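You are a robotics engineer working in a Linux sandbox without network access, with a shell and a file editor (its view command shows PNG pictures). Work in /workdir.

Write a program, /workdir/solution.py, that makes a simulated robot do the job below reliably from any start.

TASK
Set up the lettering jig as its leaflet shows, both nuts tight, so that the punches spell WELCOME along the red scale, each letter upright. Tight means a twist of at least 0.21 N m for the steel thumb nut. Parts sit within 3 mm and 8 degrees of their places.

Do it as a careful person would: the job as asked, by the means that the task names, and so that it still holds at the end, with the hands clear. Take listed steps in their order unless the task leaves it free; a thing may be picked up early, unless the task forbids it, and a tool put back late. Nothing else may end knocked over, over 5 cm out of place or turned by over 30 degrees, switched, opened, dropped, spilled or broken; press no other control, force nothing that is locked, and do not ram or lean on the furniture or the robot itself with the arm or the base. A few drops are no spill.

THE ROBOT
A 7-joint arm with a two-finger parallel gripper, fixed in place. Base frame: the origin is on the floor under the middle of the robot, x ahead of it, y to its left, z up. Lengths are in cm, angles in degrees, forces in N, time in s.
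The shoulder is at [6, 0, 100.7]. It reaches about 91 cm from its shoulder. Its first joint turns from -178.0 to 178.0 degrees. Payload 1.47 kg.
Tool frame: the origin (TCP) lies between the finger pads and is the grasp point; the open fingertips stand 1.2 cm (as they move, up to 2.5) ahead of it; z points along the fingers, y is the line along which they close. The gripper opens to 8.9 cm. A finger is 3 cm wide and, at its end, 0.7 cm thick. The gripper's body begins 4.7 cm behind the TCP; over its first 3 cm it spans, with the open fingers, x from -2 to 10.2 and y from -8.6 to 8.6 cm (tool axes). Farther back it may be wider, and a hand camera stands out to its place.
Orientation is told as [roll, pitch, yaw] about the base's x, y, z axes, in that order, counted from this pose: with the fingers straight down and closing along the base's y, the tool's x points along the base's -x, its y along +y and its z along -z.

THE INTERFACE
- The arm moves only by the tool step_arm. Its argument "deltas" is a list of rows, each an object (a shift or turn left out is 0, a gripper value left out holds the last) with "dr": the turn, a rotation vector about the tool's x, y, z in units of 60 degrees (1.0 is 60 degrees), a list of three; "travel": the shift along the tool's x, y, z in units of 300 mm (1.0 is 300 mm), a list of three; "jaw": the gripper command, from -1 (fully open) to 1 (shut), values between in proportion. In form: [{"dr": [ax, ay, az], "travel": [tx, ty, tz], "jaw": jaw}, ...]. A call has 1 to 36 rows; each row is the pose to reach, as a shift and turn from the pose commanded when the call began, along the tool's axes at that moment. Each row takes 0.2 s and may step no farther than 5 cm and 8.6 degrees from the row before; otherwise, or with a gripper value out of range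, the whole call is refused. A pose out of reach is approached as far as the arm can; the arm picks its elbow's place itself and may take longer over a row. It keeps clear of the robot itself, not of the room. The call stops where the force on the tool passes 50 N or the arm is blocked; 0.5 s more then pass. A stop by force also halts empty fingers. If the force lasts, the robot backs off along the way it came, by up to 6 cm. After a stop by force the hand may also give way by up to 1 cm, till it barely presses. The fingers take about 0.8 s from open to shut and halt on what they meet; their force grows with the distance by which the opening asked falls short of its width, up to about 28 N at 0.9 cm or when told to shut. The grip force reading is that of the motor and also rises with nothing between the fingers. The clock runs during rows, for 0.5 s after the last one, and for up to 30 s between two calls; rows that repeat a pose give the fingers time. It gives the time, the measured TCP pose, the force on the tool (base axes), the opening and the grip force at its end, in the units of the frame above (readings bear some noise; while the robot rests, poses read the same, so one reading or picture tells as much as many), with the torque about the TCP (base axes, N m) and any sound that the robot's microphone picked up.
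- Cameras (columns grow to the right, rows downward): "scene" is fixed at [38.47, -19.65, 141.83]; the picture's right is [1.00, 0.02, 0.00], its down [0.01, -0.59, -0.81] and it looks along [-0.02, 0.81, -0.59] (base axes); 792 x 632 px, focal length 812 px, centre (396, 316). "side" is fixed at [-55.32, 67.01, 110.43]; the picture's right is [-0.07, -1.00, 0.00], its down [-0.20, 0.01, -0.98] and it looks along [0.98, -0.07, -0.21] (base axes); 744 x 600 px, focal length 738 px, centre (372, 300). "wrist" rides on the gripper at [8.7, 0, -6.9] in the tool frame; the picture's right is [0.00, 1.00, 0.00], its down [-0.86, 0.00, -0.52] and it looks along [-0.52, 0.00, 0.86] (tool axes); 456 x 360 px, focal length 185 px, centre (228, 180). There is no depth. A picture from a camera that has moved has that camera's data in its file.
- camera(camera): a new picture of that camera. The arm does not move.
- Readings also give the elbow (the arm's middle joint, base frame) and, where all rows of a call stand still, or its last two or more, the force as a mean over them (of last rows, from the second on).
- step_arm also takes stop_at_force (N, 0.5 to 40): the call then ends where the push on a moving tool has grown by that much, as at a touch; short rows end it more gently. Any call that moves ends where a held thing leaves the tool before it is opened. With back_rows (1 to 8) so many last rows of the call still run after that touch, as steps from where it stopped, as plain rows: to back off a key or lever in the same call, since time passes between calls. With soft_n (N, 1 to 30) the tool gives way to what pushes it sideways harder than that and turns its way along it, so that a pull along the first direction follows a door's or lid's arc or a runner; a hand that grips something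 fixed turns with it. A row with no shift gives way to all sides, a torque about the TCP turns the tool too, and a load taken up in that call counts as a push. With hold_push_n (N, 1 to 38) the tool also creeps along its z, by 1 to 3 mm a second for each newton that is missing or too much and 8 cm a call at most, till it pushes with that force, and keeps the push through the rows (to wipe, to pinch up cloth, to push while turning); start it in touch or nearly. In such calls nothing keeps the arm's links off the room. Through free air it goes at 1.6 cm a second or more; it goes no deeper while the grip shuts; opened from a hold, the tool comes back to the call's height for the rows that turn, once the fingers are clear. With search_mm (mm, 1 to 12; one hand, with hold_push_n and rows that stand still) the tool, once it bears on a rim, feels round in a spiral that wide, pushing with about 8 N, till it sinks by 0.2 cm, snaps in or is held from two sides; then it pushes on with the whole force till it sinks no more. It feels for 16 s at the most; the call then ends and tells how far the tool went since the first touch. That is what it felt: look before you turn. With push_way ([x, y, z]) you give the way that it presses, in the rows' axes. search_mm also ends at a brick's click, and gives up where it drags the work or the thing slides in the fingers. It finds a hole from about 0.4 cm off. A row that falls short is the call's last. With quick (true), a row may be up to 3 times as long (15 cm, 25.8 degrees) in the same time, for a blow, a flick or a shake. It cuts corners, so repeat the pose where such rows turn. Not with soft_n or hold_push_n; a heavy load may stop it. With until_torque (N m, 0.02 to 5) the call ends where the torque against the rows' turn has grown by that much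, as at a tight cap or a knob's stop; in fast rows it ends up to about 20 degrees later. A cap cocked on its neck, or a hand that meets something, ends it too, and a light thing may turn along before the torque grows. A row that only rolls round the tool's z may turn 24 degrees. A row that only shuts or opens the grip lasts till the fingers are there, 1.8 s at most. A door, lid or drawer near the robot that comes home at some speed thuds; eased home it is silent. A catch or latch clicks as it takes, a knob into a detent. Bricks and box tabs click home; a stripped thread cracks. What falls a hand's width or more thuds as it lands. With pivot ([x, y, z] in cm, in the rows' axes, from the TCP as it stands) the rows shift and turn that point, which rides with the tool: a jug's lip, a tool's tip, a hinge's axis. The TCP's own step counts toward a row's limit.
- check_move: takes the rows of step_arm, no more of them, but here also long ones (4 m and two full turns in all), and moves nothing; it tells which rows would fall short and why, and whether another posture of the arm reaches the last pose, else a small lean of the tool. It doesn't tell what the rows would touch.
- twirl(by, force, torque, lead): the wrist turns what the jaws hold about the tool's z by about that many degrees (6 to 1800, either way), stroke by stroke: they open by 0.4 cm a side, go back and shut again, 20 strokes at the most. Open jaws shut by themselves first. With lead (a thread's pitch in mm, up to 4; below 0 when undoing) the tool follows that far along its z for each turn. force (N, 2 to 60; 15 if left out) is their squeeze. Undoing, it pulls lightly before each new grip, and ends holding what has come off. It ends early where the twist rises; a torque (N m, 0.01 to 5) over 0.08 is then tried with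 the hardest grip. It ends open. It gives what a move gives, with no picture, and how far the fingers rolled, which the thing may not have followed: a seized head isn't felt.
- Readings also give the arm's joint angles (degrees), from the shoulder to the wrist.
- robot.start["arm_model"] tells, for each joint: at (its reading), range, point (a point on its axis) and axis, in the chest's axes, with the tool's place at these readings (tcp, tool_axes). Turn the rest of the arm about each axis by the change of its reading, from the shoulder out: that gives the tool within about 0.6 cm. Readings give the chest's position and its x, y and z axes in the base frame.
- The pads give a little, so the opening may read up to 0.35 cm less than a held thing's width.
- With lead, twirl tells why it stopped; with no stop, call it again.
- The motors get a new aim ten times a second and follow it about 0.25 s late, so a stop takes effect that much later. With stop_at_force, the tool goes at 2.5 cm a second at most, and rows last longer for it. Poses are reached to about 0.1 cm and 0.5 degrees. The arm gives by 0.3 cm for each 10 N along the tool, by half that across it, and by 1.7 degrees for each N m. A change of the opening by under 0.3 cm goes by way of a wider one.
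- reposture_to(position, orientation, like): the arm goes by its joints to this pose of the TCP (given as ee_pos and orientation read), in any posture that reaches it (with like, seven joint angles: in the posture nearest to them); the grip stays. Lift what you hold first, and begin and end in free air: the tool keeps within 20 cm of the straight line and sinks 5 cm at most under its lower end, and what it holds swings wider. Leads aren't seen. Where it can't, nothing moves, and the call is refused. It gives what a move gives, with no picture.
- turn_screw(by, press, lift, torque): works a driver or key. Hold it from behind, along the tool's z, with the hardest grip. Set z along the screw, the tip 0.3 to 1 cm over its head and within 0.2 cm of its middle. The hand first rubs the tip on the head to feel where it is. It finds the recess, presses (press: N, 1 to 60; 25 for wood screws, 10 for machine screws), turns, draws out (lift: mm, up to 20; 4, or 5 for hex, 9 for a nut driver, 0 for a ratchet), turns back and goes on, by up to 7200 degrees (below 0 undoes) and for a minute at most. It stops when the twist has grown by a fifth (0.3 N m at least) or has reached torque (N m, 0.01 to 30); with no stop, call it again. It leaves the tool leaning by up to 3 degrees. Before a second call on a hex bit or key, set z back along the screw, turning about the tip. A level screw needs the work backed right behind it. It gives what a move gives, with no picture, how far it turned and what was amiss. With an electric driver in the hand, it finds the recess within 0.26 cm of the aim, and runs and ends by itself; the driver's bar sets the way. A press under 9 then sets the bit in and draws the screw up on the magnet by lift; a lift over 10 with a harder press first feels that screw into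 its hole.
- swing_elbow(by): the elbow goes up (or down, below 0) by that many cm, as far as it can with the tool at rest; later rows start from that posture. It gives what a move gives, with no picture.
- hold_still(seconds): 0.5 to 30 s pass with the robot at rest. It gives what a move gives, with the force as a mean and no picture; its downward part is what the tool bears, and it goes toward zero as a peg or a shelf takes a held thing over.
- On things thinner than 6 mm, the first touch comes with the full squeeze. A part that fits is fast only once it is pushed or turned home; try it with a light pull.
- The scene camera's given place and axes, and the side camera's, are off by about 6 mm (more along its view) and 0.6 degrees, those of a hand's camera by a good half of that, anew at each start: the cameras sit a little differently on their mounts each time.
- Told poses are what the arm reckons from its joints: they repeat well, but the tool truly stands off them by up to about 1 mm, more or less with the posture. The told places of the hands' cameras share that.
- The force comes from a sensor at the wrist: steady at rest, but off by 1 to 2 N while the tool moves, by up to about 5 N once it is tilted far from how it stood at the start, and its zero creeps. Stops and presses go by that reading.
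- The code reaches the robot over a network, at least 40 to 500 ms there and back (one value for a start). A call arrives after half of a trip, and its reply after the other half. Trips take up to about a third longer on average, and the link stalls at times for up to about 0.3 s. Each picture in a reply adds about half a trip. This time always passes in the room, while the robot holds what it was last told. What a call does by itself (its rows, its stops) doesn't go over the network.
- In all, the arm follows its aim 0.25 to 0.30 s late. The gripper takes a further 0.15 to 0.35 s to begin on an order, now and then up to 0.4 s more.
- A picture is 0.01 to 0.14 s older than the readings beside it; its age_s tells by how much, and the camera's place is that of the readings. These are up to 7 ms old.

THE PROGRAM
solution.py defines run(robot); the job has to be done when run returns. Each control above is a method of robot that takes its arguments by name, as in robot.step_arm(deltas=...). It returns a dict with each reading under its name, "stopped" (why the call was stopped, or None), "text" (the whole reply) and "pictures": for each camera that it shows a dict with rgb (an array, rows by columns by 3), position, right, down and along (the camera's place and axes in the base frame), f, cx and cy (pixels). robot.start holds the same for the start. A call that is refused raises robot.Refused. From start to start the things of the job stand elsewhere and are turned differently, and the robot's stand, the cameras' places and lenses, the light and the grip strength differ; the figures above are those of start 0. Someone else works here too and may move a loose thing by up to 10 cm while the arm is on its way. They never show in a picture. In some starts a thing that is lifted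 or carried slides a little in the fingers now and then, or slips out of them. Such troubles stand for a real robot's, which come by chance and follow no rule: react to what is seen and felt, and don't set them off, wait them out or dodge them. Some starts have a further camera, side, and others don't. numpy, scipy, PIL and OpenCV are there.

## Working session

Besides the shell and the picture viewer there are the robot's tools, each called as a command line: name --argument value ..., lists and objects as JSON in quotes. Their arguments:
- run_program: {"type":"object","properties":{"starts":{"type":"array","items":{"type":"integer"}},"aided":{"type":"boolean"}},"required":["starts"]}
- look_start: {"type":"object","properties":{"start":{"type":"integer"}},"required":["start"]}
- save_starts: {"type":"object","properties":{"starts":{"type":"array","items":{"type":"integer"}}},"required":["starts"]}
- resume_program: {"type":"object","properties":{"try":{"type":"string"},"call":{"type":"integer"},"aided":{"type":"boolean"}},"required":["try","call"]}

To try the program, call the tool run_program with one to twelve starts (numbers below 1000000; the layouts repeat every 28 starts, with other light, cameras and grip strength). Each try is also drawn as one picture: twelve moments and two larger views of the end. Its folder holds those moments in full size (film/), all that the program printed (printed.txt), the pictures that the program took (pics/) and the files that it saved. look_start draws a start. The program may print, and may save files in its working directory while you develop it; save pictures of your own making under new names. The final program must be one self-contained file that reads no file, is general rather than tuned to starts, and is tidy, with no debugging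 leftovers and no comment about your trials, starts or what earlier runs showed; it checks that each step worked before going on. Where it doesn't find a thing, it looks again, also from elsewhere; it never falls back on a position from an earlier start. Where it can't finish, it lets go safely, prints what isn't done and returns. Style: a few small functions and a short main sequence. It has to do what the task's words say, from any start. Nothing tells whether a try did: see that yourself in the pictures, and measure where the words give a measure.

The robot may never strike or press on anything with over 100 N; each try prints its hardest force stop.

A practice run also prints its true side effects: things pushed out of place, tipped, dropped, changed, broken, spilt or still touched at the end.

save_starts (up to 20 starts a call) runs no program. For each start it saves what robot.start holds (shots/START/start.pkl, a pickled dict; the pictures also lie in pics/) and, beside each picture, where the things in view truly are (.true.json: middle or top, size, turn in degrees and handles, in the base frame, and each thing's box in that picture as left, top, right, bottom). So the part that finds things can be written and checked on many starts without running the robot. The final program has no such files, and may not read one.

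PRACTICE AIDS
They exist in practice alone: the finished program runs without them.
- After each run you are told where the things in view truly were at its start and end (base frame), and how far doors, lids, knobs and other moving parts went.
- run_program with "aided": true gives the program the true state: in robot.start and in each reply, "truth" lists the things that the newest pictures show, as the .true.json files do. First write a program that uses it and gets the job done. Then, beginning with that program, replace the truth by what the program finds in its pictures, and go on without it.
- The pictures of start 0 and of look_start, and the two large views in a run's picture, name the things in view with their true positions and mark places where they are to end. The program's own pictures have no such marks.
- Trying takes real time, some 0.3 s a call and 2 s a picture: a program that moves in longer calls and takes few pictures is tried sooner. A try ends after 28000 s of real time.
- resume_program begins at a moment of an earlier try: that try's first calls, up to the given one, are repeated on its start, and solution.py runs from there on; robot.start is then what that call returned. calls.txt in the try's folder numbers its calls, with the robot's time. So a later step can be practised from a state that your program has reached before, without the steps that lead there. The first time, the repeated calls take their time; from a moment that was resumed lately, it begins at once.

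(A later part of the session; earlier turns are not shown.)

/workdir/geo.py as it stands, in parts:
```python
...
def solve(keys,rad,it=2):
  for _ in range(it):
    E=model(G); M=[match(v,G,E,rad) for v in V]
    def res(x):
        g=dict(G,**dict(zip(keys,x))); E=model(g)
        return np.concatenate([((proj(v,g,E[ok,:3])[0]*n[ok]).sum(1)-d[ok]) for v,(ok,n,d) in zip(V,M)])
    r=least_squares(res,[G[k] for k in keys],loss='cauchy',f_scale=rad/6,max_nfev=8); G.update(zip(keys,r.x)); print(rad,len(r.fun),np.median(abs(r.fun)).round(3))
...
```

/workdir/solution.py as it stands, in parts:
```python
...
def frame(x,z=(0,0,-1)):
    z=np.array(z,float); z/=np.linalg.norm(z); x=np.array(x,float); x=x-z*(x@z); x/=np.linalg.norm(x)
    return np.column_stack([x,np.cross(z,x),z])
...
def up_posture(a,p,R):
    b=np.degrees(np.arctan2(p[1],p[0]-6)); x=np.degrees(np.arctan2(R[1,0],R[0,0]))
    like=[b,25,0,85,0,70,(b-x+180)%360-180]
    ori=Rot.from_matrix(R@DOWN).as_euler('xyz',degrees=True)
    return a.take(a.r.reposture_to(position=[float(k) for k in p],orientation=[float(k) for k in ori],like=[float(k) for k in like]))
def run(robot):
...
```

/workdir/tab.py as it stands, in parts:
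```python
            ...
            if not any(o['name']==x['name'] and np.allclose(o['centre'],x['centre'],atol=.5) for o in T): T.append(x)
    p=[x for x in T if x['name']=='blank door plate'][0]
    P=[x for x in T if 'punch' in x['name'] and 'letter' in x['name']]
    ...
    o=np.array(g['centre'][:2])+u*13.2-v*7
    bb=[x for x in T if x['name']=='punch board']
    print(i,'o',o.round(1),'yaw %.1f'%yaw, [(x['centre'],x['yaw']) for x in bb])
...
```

```bash
mkdir -p /workdir/src; cd /workdir; cat > src/1_geometry.py <<'E'
"""Sets up the lettering jig: plate, spacers, guide bar, thumb nuts, then the punches of WELCOME.

Lengths are in cm, angles in degrees, forces in N. A pose is a 4 x 4 matrix in the base frame.
Every part is found by fitting its edges to pictures of the wrist camera, is measured again in
the fingers, and is set down under force watch.
"""
import itertools

import cv2
import numpy as np
from scipy.spatial.transform import Rotation

inv, norm = np.linalg.inv, np.linalg.norm
UP = np.array([0.0, 0.0, 1.0])


class Trouble(Exception):
    """A step did not work out."""


# ---------------------------------------------------------------- poses

def make_pose(axes=np.eye(3), place=(0, 0, 0)):
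    pose = np.eye(4)
    pose[:3, :3], pose[:3, 3] = axes, place
    return pose


def shift(x=0.0, y=0.0, z=0.0):
    return make_pose(place=(x, y, z))


def turn(x=0.0, y=0.0, z=0.0):
    """The turn by a rotation vector."""
    return make_pose(Rotation.from_rotvec([x, y, z], degrees=True).as_matrix())


def turn_of(pose):
    return Rotation.from_matrix(pose[:3, :3]).as_rotvec(degrees=True)


def mapped(pose, points):
    return np.asarray(points) @ pose[:3, :3].T + pose[:3, 3]


def wrapped(angle):
    return (angle + 180) % 360 - 180


def bearing(vector):
    return np.degrees(np.arctan2(vector[1], vector[0]))


def heading(pose):
    return bearing(pose[:3, 0])


def tilt(pose):
    return np.degrees(np.arccos(np.clip(pose[2, 2], -1, 1)))


def level_pose(place, yaw):
    return shift(*place) @ turn(z=yaw)


def blend(start, end, share):
    """The pose that lies this share of the way from start to end."""
    step = inv(start) @ end
    return start @ shift(*share * step[:3, 3]) @ turn(*share * turn_of(step))


# ---------------------------------------------------------------- shapes
# An edge sample is a point, its tangent and the normals of its two faces, scaled by their widths.
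# A solid is a middle, three half sizes and a flag that makes it a cylinder about z.

def line(start, end, face_a, face_b, spacing=0.6):
    start, end = np.array(start, float), np.array(end, float)
    length = norm(end - start)
    shares = np.linspace(0, 1, max(2, round(length / spacing)) + 2)[1:-1]
    return [[*(start + s * (end - start)), *(end - start) / length, *face_a, *face_b] for s in shares]


def rectangle(x, y, z, half_x, half_y, face=UP, side=0.0):
    """The outline of a level face, with side faces of that height, or of a marking on it."""
    edges = []
    for sign in (-1, 1):
        faces = [(0, sign * side, 0), (sign * side, 0, 0)] if side else [9 * face] * 2
        edges += line((x - half_x, y + sign * half_y, z), (x + half_x, y + sign * half_y, z), 9 * face, faces[0])
        edges += line((x + sign * half_x, y - half_y, z), (x + sign * half_x, y + half_y, z), 9 * face, faces[1])
    return edges


def circle(x, y, z, radius, face=UP, side=0.0, count=16):
    edges = []
    for angle in np.linspace(0, 2 * np.pi, count, endpoint=False):
        out = np.array([np.cos(angle), np.sin(angle), 0])
        edges.append([*(radius * out + (x, y, z)), *np.cross(UP, out), *9 * face, *(side * out if side else 9 * face)])
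    return edges


def block(x, y, z, half_x, half_y, half_z):
    return (rectangle(x, y, z + half_z, half_x, half_y, UP, 2 * half_z)
            + rectangle(x, y, z - half_z, half_x, half_y, -UP, 2 * half_z))


def ring(radius, bore, half_z):
    return [edge for s in (-1, 1) for edge in circle(0, 0, s * half_z, radius, s * UP, 2 * half_z, 28)
            + circle(0, 0, s * half_z, bore, s * UP, count=20)]


class Shape:
    def __init__(self, name, solids, edges):
        self.name = name
        self.solids = np.array([[*solid, 0][:7] for solid in solids], float)
        self.edges = np.array(edges, float)
        self.half = self.solids[0, 3:6]
        self.round = bool(self.solids[0, 6])

    def edges_from(self, eye):
        """The edge samples, with the outline that a round part shows to this eye."""
        if not self.round:
            return self.edges
        toward = eye * (1, 1, 0) / (norm(eye[:2]) + 1e-9)
        outline = [self.edges]
        for sign in (-1, 1) if norm(eye[:2]) > 0.3 * norm(eye) else ():
            out = self.half[0] * (sign * np.cross(UP, toward) + toward * self.half[0] / norm(eye[:2]))
            outline.append(line(out - self.half[2] * UP, out + self.half[2] * UP, 9 * toward, 9 * toward, 0.3))
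        return np.vstack(outline)


class Body:
    """A thing in the room; its origin is the middle of its first solid."""

    def __init__(self, shape, pose):
        self.shape, self.pose = shape, pose

    @property
    def place(self):
        return self.pose[:3, 3]


STUDS = (-9.4, 9.4)
STUD_TOP = 5.8
SLOTS = 2.0 * np.arange(-3, 4)
RACK_SLOTS = 4.4 * np.arange(-4, 5)
RACK_LINE = 7.0

ANVIL = Shape("anvil", [(0, 0, 0, 11.3, 3.95, 0.9)] + [(x, 0, 3.35, 0.4, 0.4, 2.45, 1) for x in STUDS],
              block(0, 0, 0, 11.29, 3.94, 0.9) + rectangle(0, -3.12, 0.9, 7.22, 0.79))
BOARD = Shape("punch board",
              [(0, 0, 0, 21, 9.5, 0.4), (0, RACK_LINE, 1.5, 19.5, 1.8, 1.1)]
              + [(x, -3.4, 0.9, 0.4, 5.5, 0.5) for x in (-14, -2)] + [(x, 0, 0.9, 0.3, 0.3, 0.5, 1) for x in (13.5, 18.5)],
              block(0, 0, 0, 21, 9.5, 0.4) + rectangle(0, RACK_LINE, 2.6, 19.5, 1.8, UP, 2.2))
PLATE = Shape("door plate", [(0, 0, 0, 10.8, 1.8, 0.15)],
              block(0, 0, 0, 10.8, 1.8, 0.15) + [e for x in STUDS for e in circle(x, 0, 0.15, 0.46)])
BAR = Shape("guide bar", [(0, 0, 0, 10.8, 1.6, 0.8)],
            block(0, 0, 0, 10.8, 1.6, 0.8) + [e for x in SLOTS for e in rectangle(x, 0, 0.8, 0.63, 0.63)]
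            + [e for x in STUDS for e in rectangle(x, 0, 0.8, 0.455, 0.455)])
SPACER = Shape("spacer", [(0, 0, 0, 1.1, 1.1, 0.7, 1)], ring(1.1, 0.44, 0.7))
NUT = Shape("thumb nut", [(0, 0, 0, 1.45, 1.45, 0.65, 1)], ring(1.4, 0.41, 0.65))
PUNCH = Shape("punch", [(0, 0, 0, 0.6, 0.6, 3.6)],
              block(0, 0, 0, 0.6, 0.6, 3.6)
              + [e for x, y in itertools.product((-0.6, 0.6), repeat=2)
                 for e in line((x, y, -3.6), (x, y, 3.6), (2 * x, 0, 0), (0, 2 * y, 0), 0.35)])


def distances(points, pose, solids):
    """How far each point is outside the nearest of the solids; below zero inside."""
    offset = np.abs(mapped(inv(pose), points)[:, None] - solids[:, :3])
    is_round = solids[:, 6] > 0
    offset[:, is_round, 0] = norm(offset[:, is_round, :2], axis=2)
    offset[:, is_round, 1] = 0
    beyond = offset - solids[:, 3:6]
    return (norm(np.maximum(beyond, 0), axis=2) + np.minimum(beyond.max(2), 0)).min(1)


def hidden(points, eye, pose, solids, grow=0.0):
    """Which points lie behind one of the solids, taken as boxes."""
    back = inv(pose)
    eye = mapped(back, eye)
    rays = (mapped(back, points) - eye)[:, None] + 1e-9
    near, far = ((solids[:, :3] + sign * (solids[:, 3:6] + grow) - eye) / rays for sign in (-1, 1))
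    enter, leave = np.minimum(near, far).max(2), np.maximum(near, far).min(2)
    return ((enter < leave) & (leave > 0) & (enter < 1 - 0.25 / norm(rays, axis=2))).any(1)


# ---------------------------------------------------------------- the robot's build

SHOULDER = np.array([6.0, 0.0, 100.7])
FINGERS_DOWN = turn(y=180)
WIDEST = 8.88
LENS = shift(8.685, 0, -6.97) @ turn(y=-31.15) @ turn(z=90)


def tip_length(gap):
    """How far the fingertips stand ahead of the tool point."""
    return np.interp(gap, [0, 1.1, 2.2, 3.3, 4.4, 6.7, WIDEST], [2.45, 2.52, 2.53, 2.5, 2.4, 1.98, 1.24])


def hand_solids(gap):
    """Boxes round the fingers, their links, the gripper's body and the camera, in the tool frame."""
    tip = tip_length(gap)
    solids = [(0, 0, -6.5, 2.1, 3.8, 1.8, 0), (-1.5, 0, -16, 6, 5.3, 8, 0), (9, 0, -8.6, 1.9, 1.9, 2.3, 0)]
    for half_x, inner, outer, start, end in ((1.53, 0, 0.7, 0, 5.5), (1.0, 0.7, 1.35, 0.85, 5.5),
                                             (1.9, 0.25, 2.6, 3.7, 7), (1.9, 1, 4.15, 5, 10)):
        solids += [(0, side * (gap + inner + outer) / 2, tip - (start + end) / 2,
                    half_x, (outer - inner) / 2, (end - start) / 2, 0) for side in (-1, 1)]
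    return np.array(solids)


def spare_reach(tool):
    """By how much the arm could stretch further in this tool pose."""
    axis = tool[:3, 2]
    way = SHOULDER - tool[:3, 3] + 24.7 * axis
    along = way @ axis
    return 64.85 - np.hypot(along, norm(way - along * axis) - 7.6)


def wrist_turn(tool):
    """How far the camera's side of the hand is turned from pointing away from the robot."""
    return wrapped(bearing(tool[:3, 1]) + 90 - bearing(tool[:3, 3] - 20 * tool[:3, 2] - SHOULDER) + 0.0) \
        if False else wrapped(hand_heading(tool) - bearing(tool[:3, 3] - SHOULDER))


def hand_heading(tool):
    return bearing(tool[:3, 1]) + 90


def hand_pose(place, yaw, lean=0.0):
    """Fingers down with the camera toward yaw; a lean swings the fingertips that way."""
    return level_pose(place, yaw) @ turn(x=180) @ turn(y=lean)
E
python3 - <<'E'
import re
s=open('/workdir/src/1_geometry.py').read()
a=s.index('    return wrapped(bearing(tool[:3, 1]) + 90 - bearing'); b=s.index('\n\n\ndef hand_heading')
s=s[:a]+'    return wrapped(hand_heading(tool) - bearing(tool[:3, 3] - SHOULDER))'+s[b:]
open('/workdir/src/1_geometry.py','w').write(s)
E
cat > src/2_arm.py <<'E'


# ---------------------------------------------------------------- the arm

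class Arm:
    """Moves the tool to poses and keeps the latest readings."""

    def __init__(self, robot):
        self.robot = robot
        self.offset = np.zeros(3)
        self.lens_error = np.eye(4)
        self.read(robot.start)

    def read(self, reply, aim=None):
        """Takes in a reply; aim is the pose that the call has left commanded, where that is known."""
        axes = Rotation.from_euler("xyz", reply["orientation"], degrees=True).as_matrix()
        self.tool = make_pose(axes, reply["ee_pos"] + self.offset) @ FINGERS_DOWN
        self.gap, self.joints = reply["finger_gap"], reply["joint angles"]
        self.force, self.torque = np.array(reply["ft_force"]), np.array(reply["torque"])
        self.stopped, self.text = reply["stopped"], reply["text"]
        self.aim = self.tool if aim is None or self.stopped else blend(aim, self.tool, 0.4)

    def look(self):
        """A picture of the wrist camera, whose told place also sharpens the tool's reading."""
        view = View(self.robot.camera(camera="wrist")["pictures"]["wrist"], self)
        self.offset += 0.3 * (view.tool[:3, 3] - self.tool[:3, 3])
        self.tool = view.tool
        return view

    def follow(self, poses, gap=None, **options):
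        """Runs through the poses, a row each."""
        for first in range(0, len(poses), 36):
            steps = [inv(self.aim) @ pose for pose in poses[first:first + 36]]
            rows = [{"travel": (step[:3, 3] / 30).tolist(), "dr": (turn_of(step) / 60).tolist()} for step in steps]
            if gap is not None:
                rows[0]["jaw"] = float(np.clip(1 - 2 * gap / WIDEST, -1, 1))
            self.read(self.robot.step_arm(deltas=rows, **options), self.aim @ steps[-1])
            if self.stopped:
                return False
        return True

    def move(self, *targets, pace=4.0, gap=None, **options):
        """Goes straight from target to target; tells whether it got through without a stop."""
        poses = [self.aim]
        for target in targets:
            step = inv(poses[-1]) @ target
            count = int(max(norm(step[:3, 3]) / pace, norm(turn_of(step)) / 7.5)) + 1
            poses += [blend(poses[-1], target, k / count) for k in range(1, count + 1)]
        return self.follow(poses[1:], gap, **options)

    def feel(self, target, force, pace=0.25):
        """Goes toward the target till it meets this force; tells whether it met any."""
        return not self.move(target, pace=pace, stop_at_force=force)

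    def set_gap(self, gap):
        self.follow([self.aim] * 2, gap)

    def repose(self, tool):
        """Goes to a pose in free air with the elbow up and the wrist well inside its range."""
        way = tool[:3, 3] - SHOULDER
        like = [bearing(way), 25, 0, 85, 0, 70, -wrist_turn(tool)]
        angles = Rotation.from_matrix((tool @ inv(FINGERS_DOWN))[:3, :3]).as_euler("xyz", degrees=True)
        self.read(self.robot.reposture_to(position=(tool[:3, 3] - self.offset).tolist(),
                                          orientation=angles.tolist(), like=[float(a) for a in like]))
E
cat > src/3_fit.py <<'E'


# ---------------------------------------------------------------- fitting shapes to pictures

LEVEL = (1, 1, 0.02, 0.02, 0.02, 5)
LOOSE = (1, 1, 1, 20, 20, 20)


class View:
    """A picture of the wrist camera with the pose that it was taken from."""

    def __init__(self, picture, arm):
        self.told = make_pose(np.column_stack([picture[k] for k in ("right", "down", "along")]), picture["position"])
        self.told[:3, :3] = Rotation.from_matrix(self.told[:3, :3]).as_matrix()
        self.tool, self.hand, self.arm = self.told @ inv(LENS), hand_solids(arm.gap)[[0, *range(3, 11)]], arm
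        self.focal, self.centre = picture["f"], np.array([picture["cx"], picture["cy"]]) - 0.5
        self.image = cv2.GaussianBlur(np.sqrt(picture["rgb"].astype(np.float32) * 255), (0, 0), 0.6)

    @property
    def camera(self):
        return self.told @ self.arm.lens_error

    def pixels(self, points):
        local = mapped(inv(self.camera), points)
        return self.focal * local[..., :2] / np.maximum(local[..., 2:], 0.1) + self.centre

    def colours(self, pixels):
        maps = np.atleast_3d(pixels.T).T.astype(np.float32) if pixels.ndim == 2 else pixels.astype(np.float32)
        return cv2.remap(self.image, maps, None, cv2.INTER_CUBIC).reshape(*pixels.shape[:-1], 3)

    def shows(self, points, others=()):
        """Which points lie in the picture and behind neither the hand nor one of the bodies."""
        eye = self.camera[:3, 3]
        seen = (np.abs(self.pixels(points) - self.centre) < self.centre - 4).all(1)
        seen &= ~hidden(points, eye, self.tool, self.hand, 0.06)
        for body in others:
            seen &= ~hidden(points, eye, body.pose, body.shape.solids)
        return seen


def visible_edges(view, body, others):
    """The points and tangents, in the body's frame, of the edges that the view shows clearly."""
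    eye = mapped(inv(body.pose), view.camera[:3, 3])
    edges = body.shape.edges_from(eye)
    rays = eye - edges[:, :3]
    widths = np.einsum("nfi,ni->nf", edges[:, 6:].reshape(-1, 2, 3), rays) * view.focal / (rays ** 2).sum(1)[:, None]
    edges = edges[(widths.max(1) > 0) & ((widths.min(1) <= 0) | (widths.min(1) > 3))]
    edges = edges[view.shows(mapped(body.pose, edges[:, :3]), [b for b in others if b is not body])]
    return edges[:, :3], edges[:, 3:6]


def match_edges(view, pose, points, tangents, radius):
    """For each edge sample: the picture's normal, where along it the nearest edge lies, and its strength."""
    at = view.pixels(mapped(pose, points))
    along = view.pixels(mapped(pose, points + 0.01 * tangents)) - at
    along /= norm(along, axis=1, keepdims=True) + 1e-9
    across = along[:, ::-1] * (-1, 1)
    steps = np.arange(-radius - 1, radius + 1.01, 0.5)
    profile = sum(view.colours((at + k * along)[:, None] + steps[:, None] * across[:, None]) for k in (-1, 0, 1)) / 3
    slope = norm(profile[:, 2:] - profile[:, :-2], axis=2)
    left, middle, right = slope[:, :-2], slope[:, 1:-1], slope[:, 2:]
    peaks = middle * (middle > left) * (middle >= right)
    best = np.arange(len(at)), np.argmax(peaks * np.exp(-(steps[2:-2] / radius) ** 2), axis=1)
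    fine = 0.25 * (left - right)[best] / np.minimum((left - 2 * middle + right)[best], -1e-6)
    return across, (across * at).sum(1) + steps[2:-2][best[1]] + np.clip(fine, -0.25, 0.25), peaks[best]


def edge_misfit(view, pose, points, across, found):
    """The misfit in pixels, and its slopes by a shift and turn of the body and of the camera."""
    relative = inv(view.camera) @ pose
    local = mapped(relative, points)
    flat = local[:, :2] / local[:, 2:]
    pull = view.focal / local[:, 2:] * np.column_stack([across, -(across * flat).sum(1)])
    on_body = pull @ relative[:3, :3]
    misfit = (across * (view.focal * flat + view.centre)).sum(1) - found
    return (misfit, np.hstack([on_body, np.radians(np.cross(points, on_body))]),
            -np.hstack([pull, np.radians(np.cross(local, pull))]))


def fit(bodies, views, freedom, others=(), radii=(7, 5, 3, 2), lens=None):
    """Moves the bodies, and with lens also the camera's mount, till their edges lie on those in the views.

    freedom and lens tell how far each shift and turn is expected to be off. The result is, for each body,
    the share of its visible edges that the pictures confirm.
    """
    arm = views[0].arm
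    starts = [body.pose for body in bodies] + [arm.lens_error]
    spread = np.concatenate([np.broadcast_to(freedom, (len(bodies), 6)).ravel(), lens or np.full(6, 1e-6)])
    change = np.zeros((len(starts), 6))
    for radius in radii:
        matches = []
        for (k, body), view in itertools.product(enumerate(bodies), views):
            points, tangents = visible_edges(view, body, others)
            if len(points):
                matches.append((k, view, points, *match_edges(view, body.pose, points, tangents, radius)))
        for _ in range(3):
            normal, gradient = np.diag(spread ** -2.0), change.ravel() / spread ** 2
            confirmed = np.zeros((len(bodies), 2))
            for k, view, points, across, found, strength in matches:
                misfit, by_body, by_lens = edge_misfit(view, bodies[k].pose, points, across, found)
                slopes = np.zeros((len(points), len(spread)))
                slopes[:, 6 * k:6 * k + 6], slopes[:, -6:] = by_body, by_lens
                weight = np.clip(strength / 20 - 0.15, 0, 1) / (1 + (4 * misfit / radius) ** 2)
                normal += slopes.T @ (weight[:, None] * slopes)
                gradient += slopes.T @ (weight * misfit)
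                confirmed[k] += ((strength > 6) & (np.abs(misfit) < 0.9)).sum(), len(points)
            change -= np.linalg.solve(normal, gradient).reshape(-1, 6)
            poses = [start @ shift(*c[:3]) @ turn(*c[3:]) for start, c in zip(starts, change)]
            for body, pose in zip(bodies, poses):
                body.pose = pose
            if lens:
                arm.lens_error = poses[-1]
    return confirmed[:, 0] / np.maximum(confirmed[:, 1], 20)
E
cat > dev.py <<'E'


# ---- development helpers
import pickle, time
np.set_printoptions(precision=2, suppress=True, linewidth=160)
def draw(view, bodies, name=None, others=(), sc=2):
    im = cv2.resize(np.clip(view.image ** 2 / 255, 0, 255).astype(np.uint8)[..., ::-1], None, fx=sc, fy=sc, interpolation=cv2.INTER_CUBIC)
    for b in bodies:
        P, _ = visible_edges(view, b, others)
        for p in view.pixels(mapped(b.pose, P)):
            cv2.circle(im, tuple(((p + .5) * sc - .5).round().astype(int).tolist()), 1, (0, 255, 0), -1)
    if name: cv2.imwrite(name, im)
    return im
def six(T): return np.r_[T[:3, 3], turn_of(T)].round(2)
E
cat > body.py <<'E'
def run(robot):
    a=Arm(robot)
    A=Body(ANVIL,level_pose((21.245,57.343,74.9),-45.08)); B=Body(BOARD,level_pose((43.149,29.025,74.4),-45.05))
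    P=Body(PLATE,level_pose((32.8,30.024,75.95),-45.05)); G=Body(BAR,level_pose((30.673,24.78,74.8),-43.55))
    a.lens_error=shift(.039,-.184,.678)@turn(-.112,-.081,.264)
    def go(T,**k):
        hi=lambda T: shift(z=max(0,89-T[2,3]))@T
        a.move(hi(a.aim),hi(T),T,**k)
    def weigh():
        a.read(robot.hold_still(seconds=1),a.aim); return a.force
    a.repose(hand_pose((35,40,100),45))
    # hole grip
    T=G.pose@shift(0,-.5,.8)@turn(z=90)@turn(x=180)@turn(y=45)
    T=G.pose@shift(0,0,.8-.45)@turn(z=90)@turn(x=180)@turn(y=45)@shift(1.5,0,-2.45)
    print('reach',spare_reach(T),wrist_turn(T), T[:3,3])
    go(shift(z=3)@T,gap=3.3); v=a.look(); print(fit([G],[v],LOOSE),six(G.pose)); draw(v,[G],'a1.png'); print('gap',a.gap, weigh())
    T=G.pose@shift(0,0,.8-.45)@turn(z=90)@turn(x=180)@turn(y=45)@shift(1.5,0,-2.5)
    a.move(shift(z=1)@T); print(a.feel(T,3),six(inv(T)@a.tool),a.force)
    a.set_gap(0); print('gap',a.gap,a.force); a.look()
    H=inv(a.tool)@G.pose
    a.move(shift(z=4)@a.aim,pace=1); print('gap',a.gap,weigh(),a.torque)
    v=a.look(); G.pose=a.tool@H; print(fit([G],[v],LOOSE),six(inv(a.tool@H)@G.pose)); draw(v,[G],'a2.png'); H=inv(a.tool)@G.pose
    W=A.pose@shift(0,-11,-.1)@inv(H)
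    go(shift(z=2)@W); v=a.look(); G.pose=a.tool@H; print(fit([G],[v],LOOSE),six(inv(a.tool@H)@G.pose)); 
    print(a.feel(shift(z=-.3)@W,3),six(inv(W)@a.tool)); a.set_gap(3.3); a.move(shift(z=3)@a.aim); a.look()
    # punch
    K=Body(PUNCH,B.pose@shift(RACK_SLOTS[-1],7,4))
    T=K.pose@shift(0,0,3.6-1.6)@turn(z=90)@turn(x=180)@shift(0,0,-2.52)
    go(shift(z=4)@T,gap=3); v=a.look(); print(fit([K],[v],(.3,.3,.02,2,2,3),[B]),six(inv(B.pose)@K.pose)); draw(v,[K],'a3.png',[B])
    a.move(T); a.set_gap(0); print('gap',a.gap); H=inv(a.tool)@K.pose
    a.move(shift(z=4)@a.aim,pace=1); print(weigh()); a.move(shift(z=7)@a.aim); a.move(shift(-15,-15,0)@a.aim)
    v=a.look(); K.pose=a.tool@H; print(fit([K],[v],(.3,.1,.3,.5,5,.5)),six(inv(a.tool@H)@K.pose)); draw(v,[K],'a4.png')
    robot.camera(camera='scene'); robot.camera(camera='side')
E
cat > mk.sh <<'E'
cd /workdir; cat src/*.py dev.py body.py > solution.py; python3 -m py_compile solution.py
E
sh mk.sh; python3 - <<'E'
exec(open('/workdir/solution.py').read())
print(LENS.round(4)); T=hand_pose((40,40,90),30,20); print(T.round(2),hand_heading(T),wrist_turn(T))
E
```

```text
[[ 0.   -0.86 -0.52  8.69]
 [ 1.    0.    0.    0.  ]
 [ 0.   -0.52  0.86 -6.97]
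 [ 0.    0.    0.    1.  ]]
[[ 0.81  0.5   0.3  40.  ]
 [ 0.47 -0.87  0.17 40.  ]
 [ 0.34  0.   -0.94 90.  ]
 [ 0.    0.    0.    1.  ]] 29.999999999999993 -19.635463426902646
```

run_program --starts '[5]'

```text
start 5: the program ran to its end; ended at 51 s after 28 calls; force stops 0; side effects: jig punch8 is still touched; picture: runs/011_start5/film.png
truly, at the start (base frame, cm): blank door plate middle [32.8, 30.0, 75.9], turned -45.0 degrees; blue guide bar middle [30.7, 24.7, 74.8], turned -43.0 degrees; black spacer middle [48.2, 19.7, 75.5], turned -171.0 degrees; black spacer middle [38.2, 33.5, 75.5], turned 170.0 degrees; green letter punch middle [38.7, 43.3, 78.4], turned -45.0 degrees; red letter punch middle [41.9, 40.2, 78.4], turned -45.0 degrees; red letter punch middle [45.0, 37.1, 78.4], turned -45.0 degrees; yellow letter punch middle [48.1, 33.9, 78.4], turned -45.0 degrees; purple letter punch middle [51.2, 30.8, 78.4], turned -45.0 degrees; orange letter punch middle [57.4, 24.6, 78.4], turned -45.0 degrees; blue letter punch middle [60.5, 21.5, 78.4], turned -45.0 degrees; steel thumb nut middle [43.9, 44.9, 74.7], turned -50.0 degrees; steel thumb nut middle [40.3, 17.0, 74.8], turned -111.0 degrees; jig anvil middle [21.2, 57.3, 77.3], turned -45.0 degrees; white letter punch middle [35.6, 46.4, 78.4], turned -45.0 degrees; jig leaflet middle [34.6, 71.4, 87.9], turned -45.0 degrees
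truly, at the end (base frame, cm): blank door plate middle [32.8, 30.0, 75.9], turned -45.0 degrees; blue guide bar middle [13.5, 49.6, 74.8], turned -45.0 degrees; black spacer middle [48.2, 19.7, 75.5], turned -171.0 degrees; black spacer middle [38.2, 33.5, 75.5], turned 169.0 degrees; green letter punch middle [38.7, 43.3, 78.4], turned -45.0 degrees; red letter punch middle [41.9, 40.2, 78.4], turned -45.0 degrees; red letter punch middle [45.0, 37.1, 78.4], turned -45.0 degrees; yellow letter punch middle [48.1, 33.9, 78.4], turned -45.0 degrees; purple letter punch middle [51.2, 30.8, 78.4], turned -45.0 degrees; orange letter punch middle [57.4, 24.6, 78.4], turned -45.0 degrees; blue letter punch middle [45.5, 6.5, 89.3], turned -45.0 degrees; steel thumb nut middle [43.9, 44.9, 74.7], turned -50.0 degrees; steel thumb nut middle [40.3, 17.0, 74.8], turned -111.0 degrees; pink letter punch middle [54.3, 27.7, 78.4], turned -45.0 degrees; punch board middle [43.1, 29.0, 75.5], turned -45.0 degrees; bag of polishing chalk middle [65.3, 34.6, 74.7]
reach 49.20222939046167 1.3520006804752143 [30.21 24.29 77.94]
[0.94] [ 30.69  24.82  74.84   1.47  -0.73 -43.53]
gap 3.27 [ 0.1 -0.2  0.7]
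False [ 0.03  0.04  0.    0.09 -0.2   0.  ] [ 0.6 -0.4  0.6]
gap 2.73 [ 0.3 -0.8  0.4]
gap 2.73 [ 0.6 -0.4 -1.9] [0.03 0.1  0.12]
[0.95] [-0.02 -0.03 -0.03 -0.39  0.13 -0.1 ]
[0.97] [ 0.01 -0.03  0.   -0.7   0.15  0.  ]
True [ 0.06  0.01 -0.01  0.14 -0.13 -0.1 ]
[0.97] [17.58  7.11  4.    0.61  0.33  0.08]
gap 1.19
[ 0.7  0.  -0.5]
[0.71] [-0.01 -0.01 -0.01  0.04 -0.27 -0.  ]
```

```bash
cd /workdir && ls && cat src/1_geometry.py
```

```text
__pycache__
base.py
body.py
dev.py
geo.py
mk.sh
mont.py
pics
runs
shots
solution.py
src
start0
tab.py
"""Sets up the lettering jig: plate, spacers, guide bar, thumb nuts, then the punches of WELCOME.

Lengths are in cm, angles in degrees, forces in N. A pose is a 4 x 4 matrix in the base frame.
Every part is found by fitting its edges to pictures of the wrist camera, is measured again in
the fingers, and is set down under force watch.
"""
import itertools

import cv2
import numpy as np
from scipy.spatial.transform import Rotation

inv, norm = np.linalg.inv, np.linalg.norm
UP = np.array([0.0, 0.0, 1.0])


class Trouble(Exception):
    """A step did not work out."""


# ---------------------------------------------------------------- poses

def make_pose(axes=np.eye(3), place=(0, 0, 0)):
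    pose = np.eye(4)
    pose[:3, :3], pose[:3, 3] = axes, place
    return pose


def shift(x=0.0, y=0.0, z=0.0):
    return make_pose(place=(x, y, z))


def turn(x=0.0, y=0.0, z=0.0):
    """The turn by a rotation vector."""
    return make_pose(Rotation.from_rotvec([x, y, z], degrees=True).as_matrix())


def turn_of(pose):
    return Rotation.from_matrix(pose[:3, :3]).as_rotvec(degrees=True)


def mapped(pose, points):
    return np.asarray(points) @ pose[:3, :3].T + pose[:3, 3]


def wrapped(angle):
    return (angle + 180) % 360 - 180


def bearing(vector):
    return np.degrees(np.arctan2(vector[1], vector[0]))


def heading(pose):
    return bearing(pose[:3, 0])


def tilt(pose):
    return np.degrees(np.arccos(np.clip(pose[2, 2], -1, 1)))


def level_pose(place, yaw):
    return shift(*place) @ turn(z=yaw)


def blend(start, end, share):
    """The pose that lies this share of the way from start to end."""
    step = inv(start) @ end
    return start @ shift(*share * step[:3, 3]) @ turn(*share * turn_of(step))


# ---------------------------------------------------------------- shapes
# An edge sample is a point, its tangent and the normals of its two faces, scaled by their widths.
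# A solid is a middle, three half sizes and a flag that makes it a cylinder about z.

def line(start, end, face_a, face_b, spacing=0.6):
    start, end = np.array(start, float), np.array(end, float)
    length = norm(end - start)
    shares = np.linspace(0, 1, max(2, round(length / spacing)) + 2)[1:-1]
    return [[*(start + s * (end - start)), *(end - start) / length, *face_a, *face_b] for s in shares]


def rectangle(x, y, z, half_x, half_y, face=UP, side=0.0):
    """The outline of a level face, with side faces of that height, or of a marking on it."""
    edges = []
    for sign in (-1, 1):
        faces = [(0, sign * side, 0), (sign * side, 0, 0)] if side else [9 * face] * 2
        edges += line((x - half_x, y + sign * half_y, z), (x + half_x, y + sign * half_y, z), 9 * face, faces[0])
        edges += line((x + sign * half_x, y - half_y, z), (x + sign * half_x, y + half_y, z), 9 * face, faces[1])
    return edges


def circle(x, y, z, radius, face=UP, side=0.0, count=16):
    edges = []
    for angle in np.linspace(0, 2 * np.pi, count, endpoint=False):
        out = np.array([np.cos(angle), np.sin(angle), 0])
        edges.append([*(radius * out + (x, y, z)), *np.cross(UP, out), *9 * face, *(side * out if side else 9 * face)])
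    return edges


def block(x, y, z, half_x, half_y, half_z):
    return (rectangle(x, y, z + half_z, half_x, half_y, UP, 2 * half_z)
            + rectangle(x, y, z - half_z, half_x, half_y, -UP, 2 * half_z))


def ring(radius, bore, half_z):
    return [edge for s in (-1, 1) for edge in circle(0, 0, s * half_z, radius, s * UP, 2 * half_z, 28)
            + circle(0, 0, s * half_z, bore, s * UP, count=20)]


class Shape:
    def __init__(self, name, solids, edges):
        self.name = name
        self.solids = np.array([[*solid, 0][:7] for solid in solids], float)
        self.edges = np.array(edges, float)
        self.half = self.solids[0, 3:6]
        self.round = bool(self.solids[0, 6])

    def edges_from(self, eye):
        """The edge samples, with the outline that a round part shows to this eye."""
        if not self.round:
            return self.edges
        toward = eye * (1, 1, 0) / (norm(eye[:2]) + 1e-9)
        outline = [self.edges]
        for sign in (-1, 1) if norm(eye[:2]) > 0.3 * norm(eye) else ():
            out = self.half[0] * (sign * np.cross(UP, toward) + toward * self.half[0] / norm(eye[:2]))
            outline.append(line(out - self.half[2] * UP, out + self.half[2] * UP, 9 * toward, 9 * toward, 0.3))
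        return np.vstack(outline)


class Body:
    """A thing in the room; its origin is the middle of its first solid."""

    def __init__(self, shape, pose):
        self.shape, self.pose = shape, pose

    @property
    def place(self):
        return self.pose[:3, 3]


STUDS = (-9.4, 9.4)
STUD_TOP = 5.8
SLOTS = 2.0 * np.arange(-3, 4)
RACK_SLOTS = 4.4 * np.arange(-4, 5)
RACK_LINE = 7.0

ANVIL = Shape("anvil", [(0, 0, 0, 11.3, 3.95, 0.9)] + [(x, 0, 3.35, 0.4, 0.4, 2.45, 1) for x in STUDS],
              block(0, 0, 0, 11.29, 3.94, 0.9) + rectangle(0, -3.12, 0.9, 7.22, 0.79))
BOARD = Shape("punch board",
              [(0, 0, 0, 21, 9.5, 0.4), (0, RACK_LINE, 1.5, 19.5, 1.8, 1.1)]
              + [(x, -3.4, 0.9, 0.4, 5.5, 0.5) for x in (-14, -2)] + [(x, 0, 0.9, 0.3, 0.3, 0.5, 1) for x in (13.5, 18.5)],
              block(0, 0, 0, 21, 9.5, 0.4) + rectangle(0, RACK_LINE, 2.6, 19.5, 1.8, UP, 2.2))
PLATE = Shape("door plate", [(0, 0, 0, 10.8, 1.8, 0.15)],
              block(0, 0, 0, 10.8, 1.8, 0.15) + [e for x in STUDS for e in circle(x, 0, 0.15, 0.46)])
BAR = Shape("guide bar", [(0, 0, 0, 10.8, 1.6, 0.8)],
            block(0, 0, 0, 10.8, 1.6, 0.8) + [e for x in SLOTS for e in rectangle(x, 0, 0.8, 0.63, 0.63)]
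            + [e for x in STUDS for e in rectangle(x, 0, 0.8, 0.455, 0.455)])
SPACER = Shape("spacer", [(0, 0, 0, 1.1, 1.1, 0.7, 1)], ring(1.1, 0.44, 0.7))
NUT = Shape("thumb nut", [(0, 0, 0, 1.45, 1.45, 0.65, 1)], ring(1.4, 0.41, 0.65))
PUNCH = Shape("punch", [(0, 0, 0, 0.6, 0.6, 3.6)],
              block(0, 0, 0, 0.6, 0.6, 3.6)
              + [e for x, y in itertools.product((-0.6, 0.6), repeat=2)
                 for e in line((x, y, -3.6), (x, y, 3.6), (2 * x, 0, 0), (0, 2 * y, 0), 0.35)])


def distances(points, pose, solids):
    """How far each point is outside the nearest of the solids; below zero inside."""
    offset = np.abs(mapped(inv(pose), points)[:, None] - solids[:, :3])
    is_round = solids[:, 6] > 0
    offset[:, is_round, 0] = norm(offset[:, is_round, :2], axis=2)
    offset[:, is_round, 1] = 0
    beyond = offset - solids[:, 3:6]
    return (norm(np.maximum(beyond, 0), axis=2) + np.minimum(beyond.max(2), 0)).min(1)


def hidden(points, eye, pose, solids, grow=0.0):
    """Which points lie behind one of the solids, taken as boxes."""
    back = inv(pose)
    eye = mapped(back, eye)
    rays = (mapped(back, points) - eye)[:, None] + 1e-9
    near, far = ((solids[:, :3] + sign * (solids[:, 3:6] + grow) - eye) / rays for sign in (-1, 1))
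    enter, leave = np.minimum(near, far).max(2), np.maximum(near, far).min(2)
    return ((enter < leave) & (leave > 0) & (enter < 1 - 0.25 / norm(rays, axis=2))).any(1)


# ---------------------------------------------------------------- the robot's build

SHOULDER = np.array([6.0, 0.0, 100.7])
FINGERS_DOWN = turn(y=180)
WIDEST = 8.88
LENS = shift(8.685, 0, -6.97) @ turn(y=-31.15) @ turn(z=90)


def tip_length(gap):
    """How far the fingertips stand ahead of the tool point."""
    return np.interp(gap, [0, 1.1, 2.2, 3.3, 4.4, 6.7, WIDEST], [2.45, 2.52, 2.53, 2.5, 2.4, 1.98, 1.24])


def hand_solids(gap):
    """Boxes round the fingers, their links, the gripper's body and the camera, in the tool frame."""
    tip = tip_length(gap)
    solids = [(0, 0, -6.5, 2.1, 3.8, 1.8, 0), (-1.5, 0, -16, 6, 5.3, 8, 0), (9, 0, -8.6, 1.9, 1.9, 2.3, 0)]
    for half_x, inner, outer, start, end in ((1.53, 0, 0.7, 0, 5.5), (1.0, 0.7, 1.35, 0.85, 5.5),
                                             (1.9, 0.25, 2.6, 3.7, 7), (1.9, 1, 4.15, 5, 10)):
        solids += [(0, side * (gap + inner + outer) / 2, tip - (start + end) / 2,
                    half_x, (outer - inner) / 2, (end - start) / 2, 0) for side in (-1, 1)]
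    return np.array(solids)


def spare_reach(tool):
    """By how much the arm could stretch further in this tool pose."""
    axis = tool[:3, 2]
    way = SHOULDER - tool[:3, 3] + 24.7 * axis
    along = way @ axis
    return 64.85 - np.hypot(along, norm(way - along * axis) - 7.6)


def wrist_turn(tool):
    """How far the camera's side of the hand is turned from pointing away from the robot."""
    return wrapped(hand_heading(tool) - bearing(tool[:3, 3] - SHOULDER))


def hand_heading(tool):
    return bearing(tool[:3, 1]) + 90


def hand_pose(place, yaw, lean=0.0):
    """Fingers down with the camera toward yaw; a lean swings the fingertips that way."""
    return level_pose(place, yaw) @ turn(x=180) @ turn(y=lean)
```

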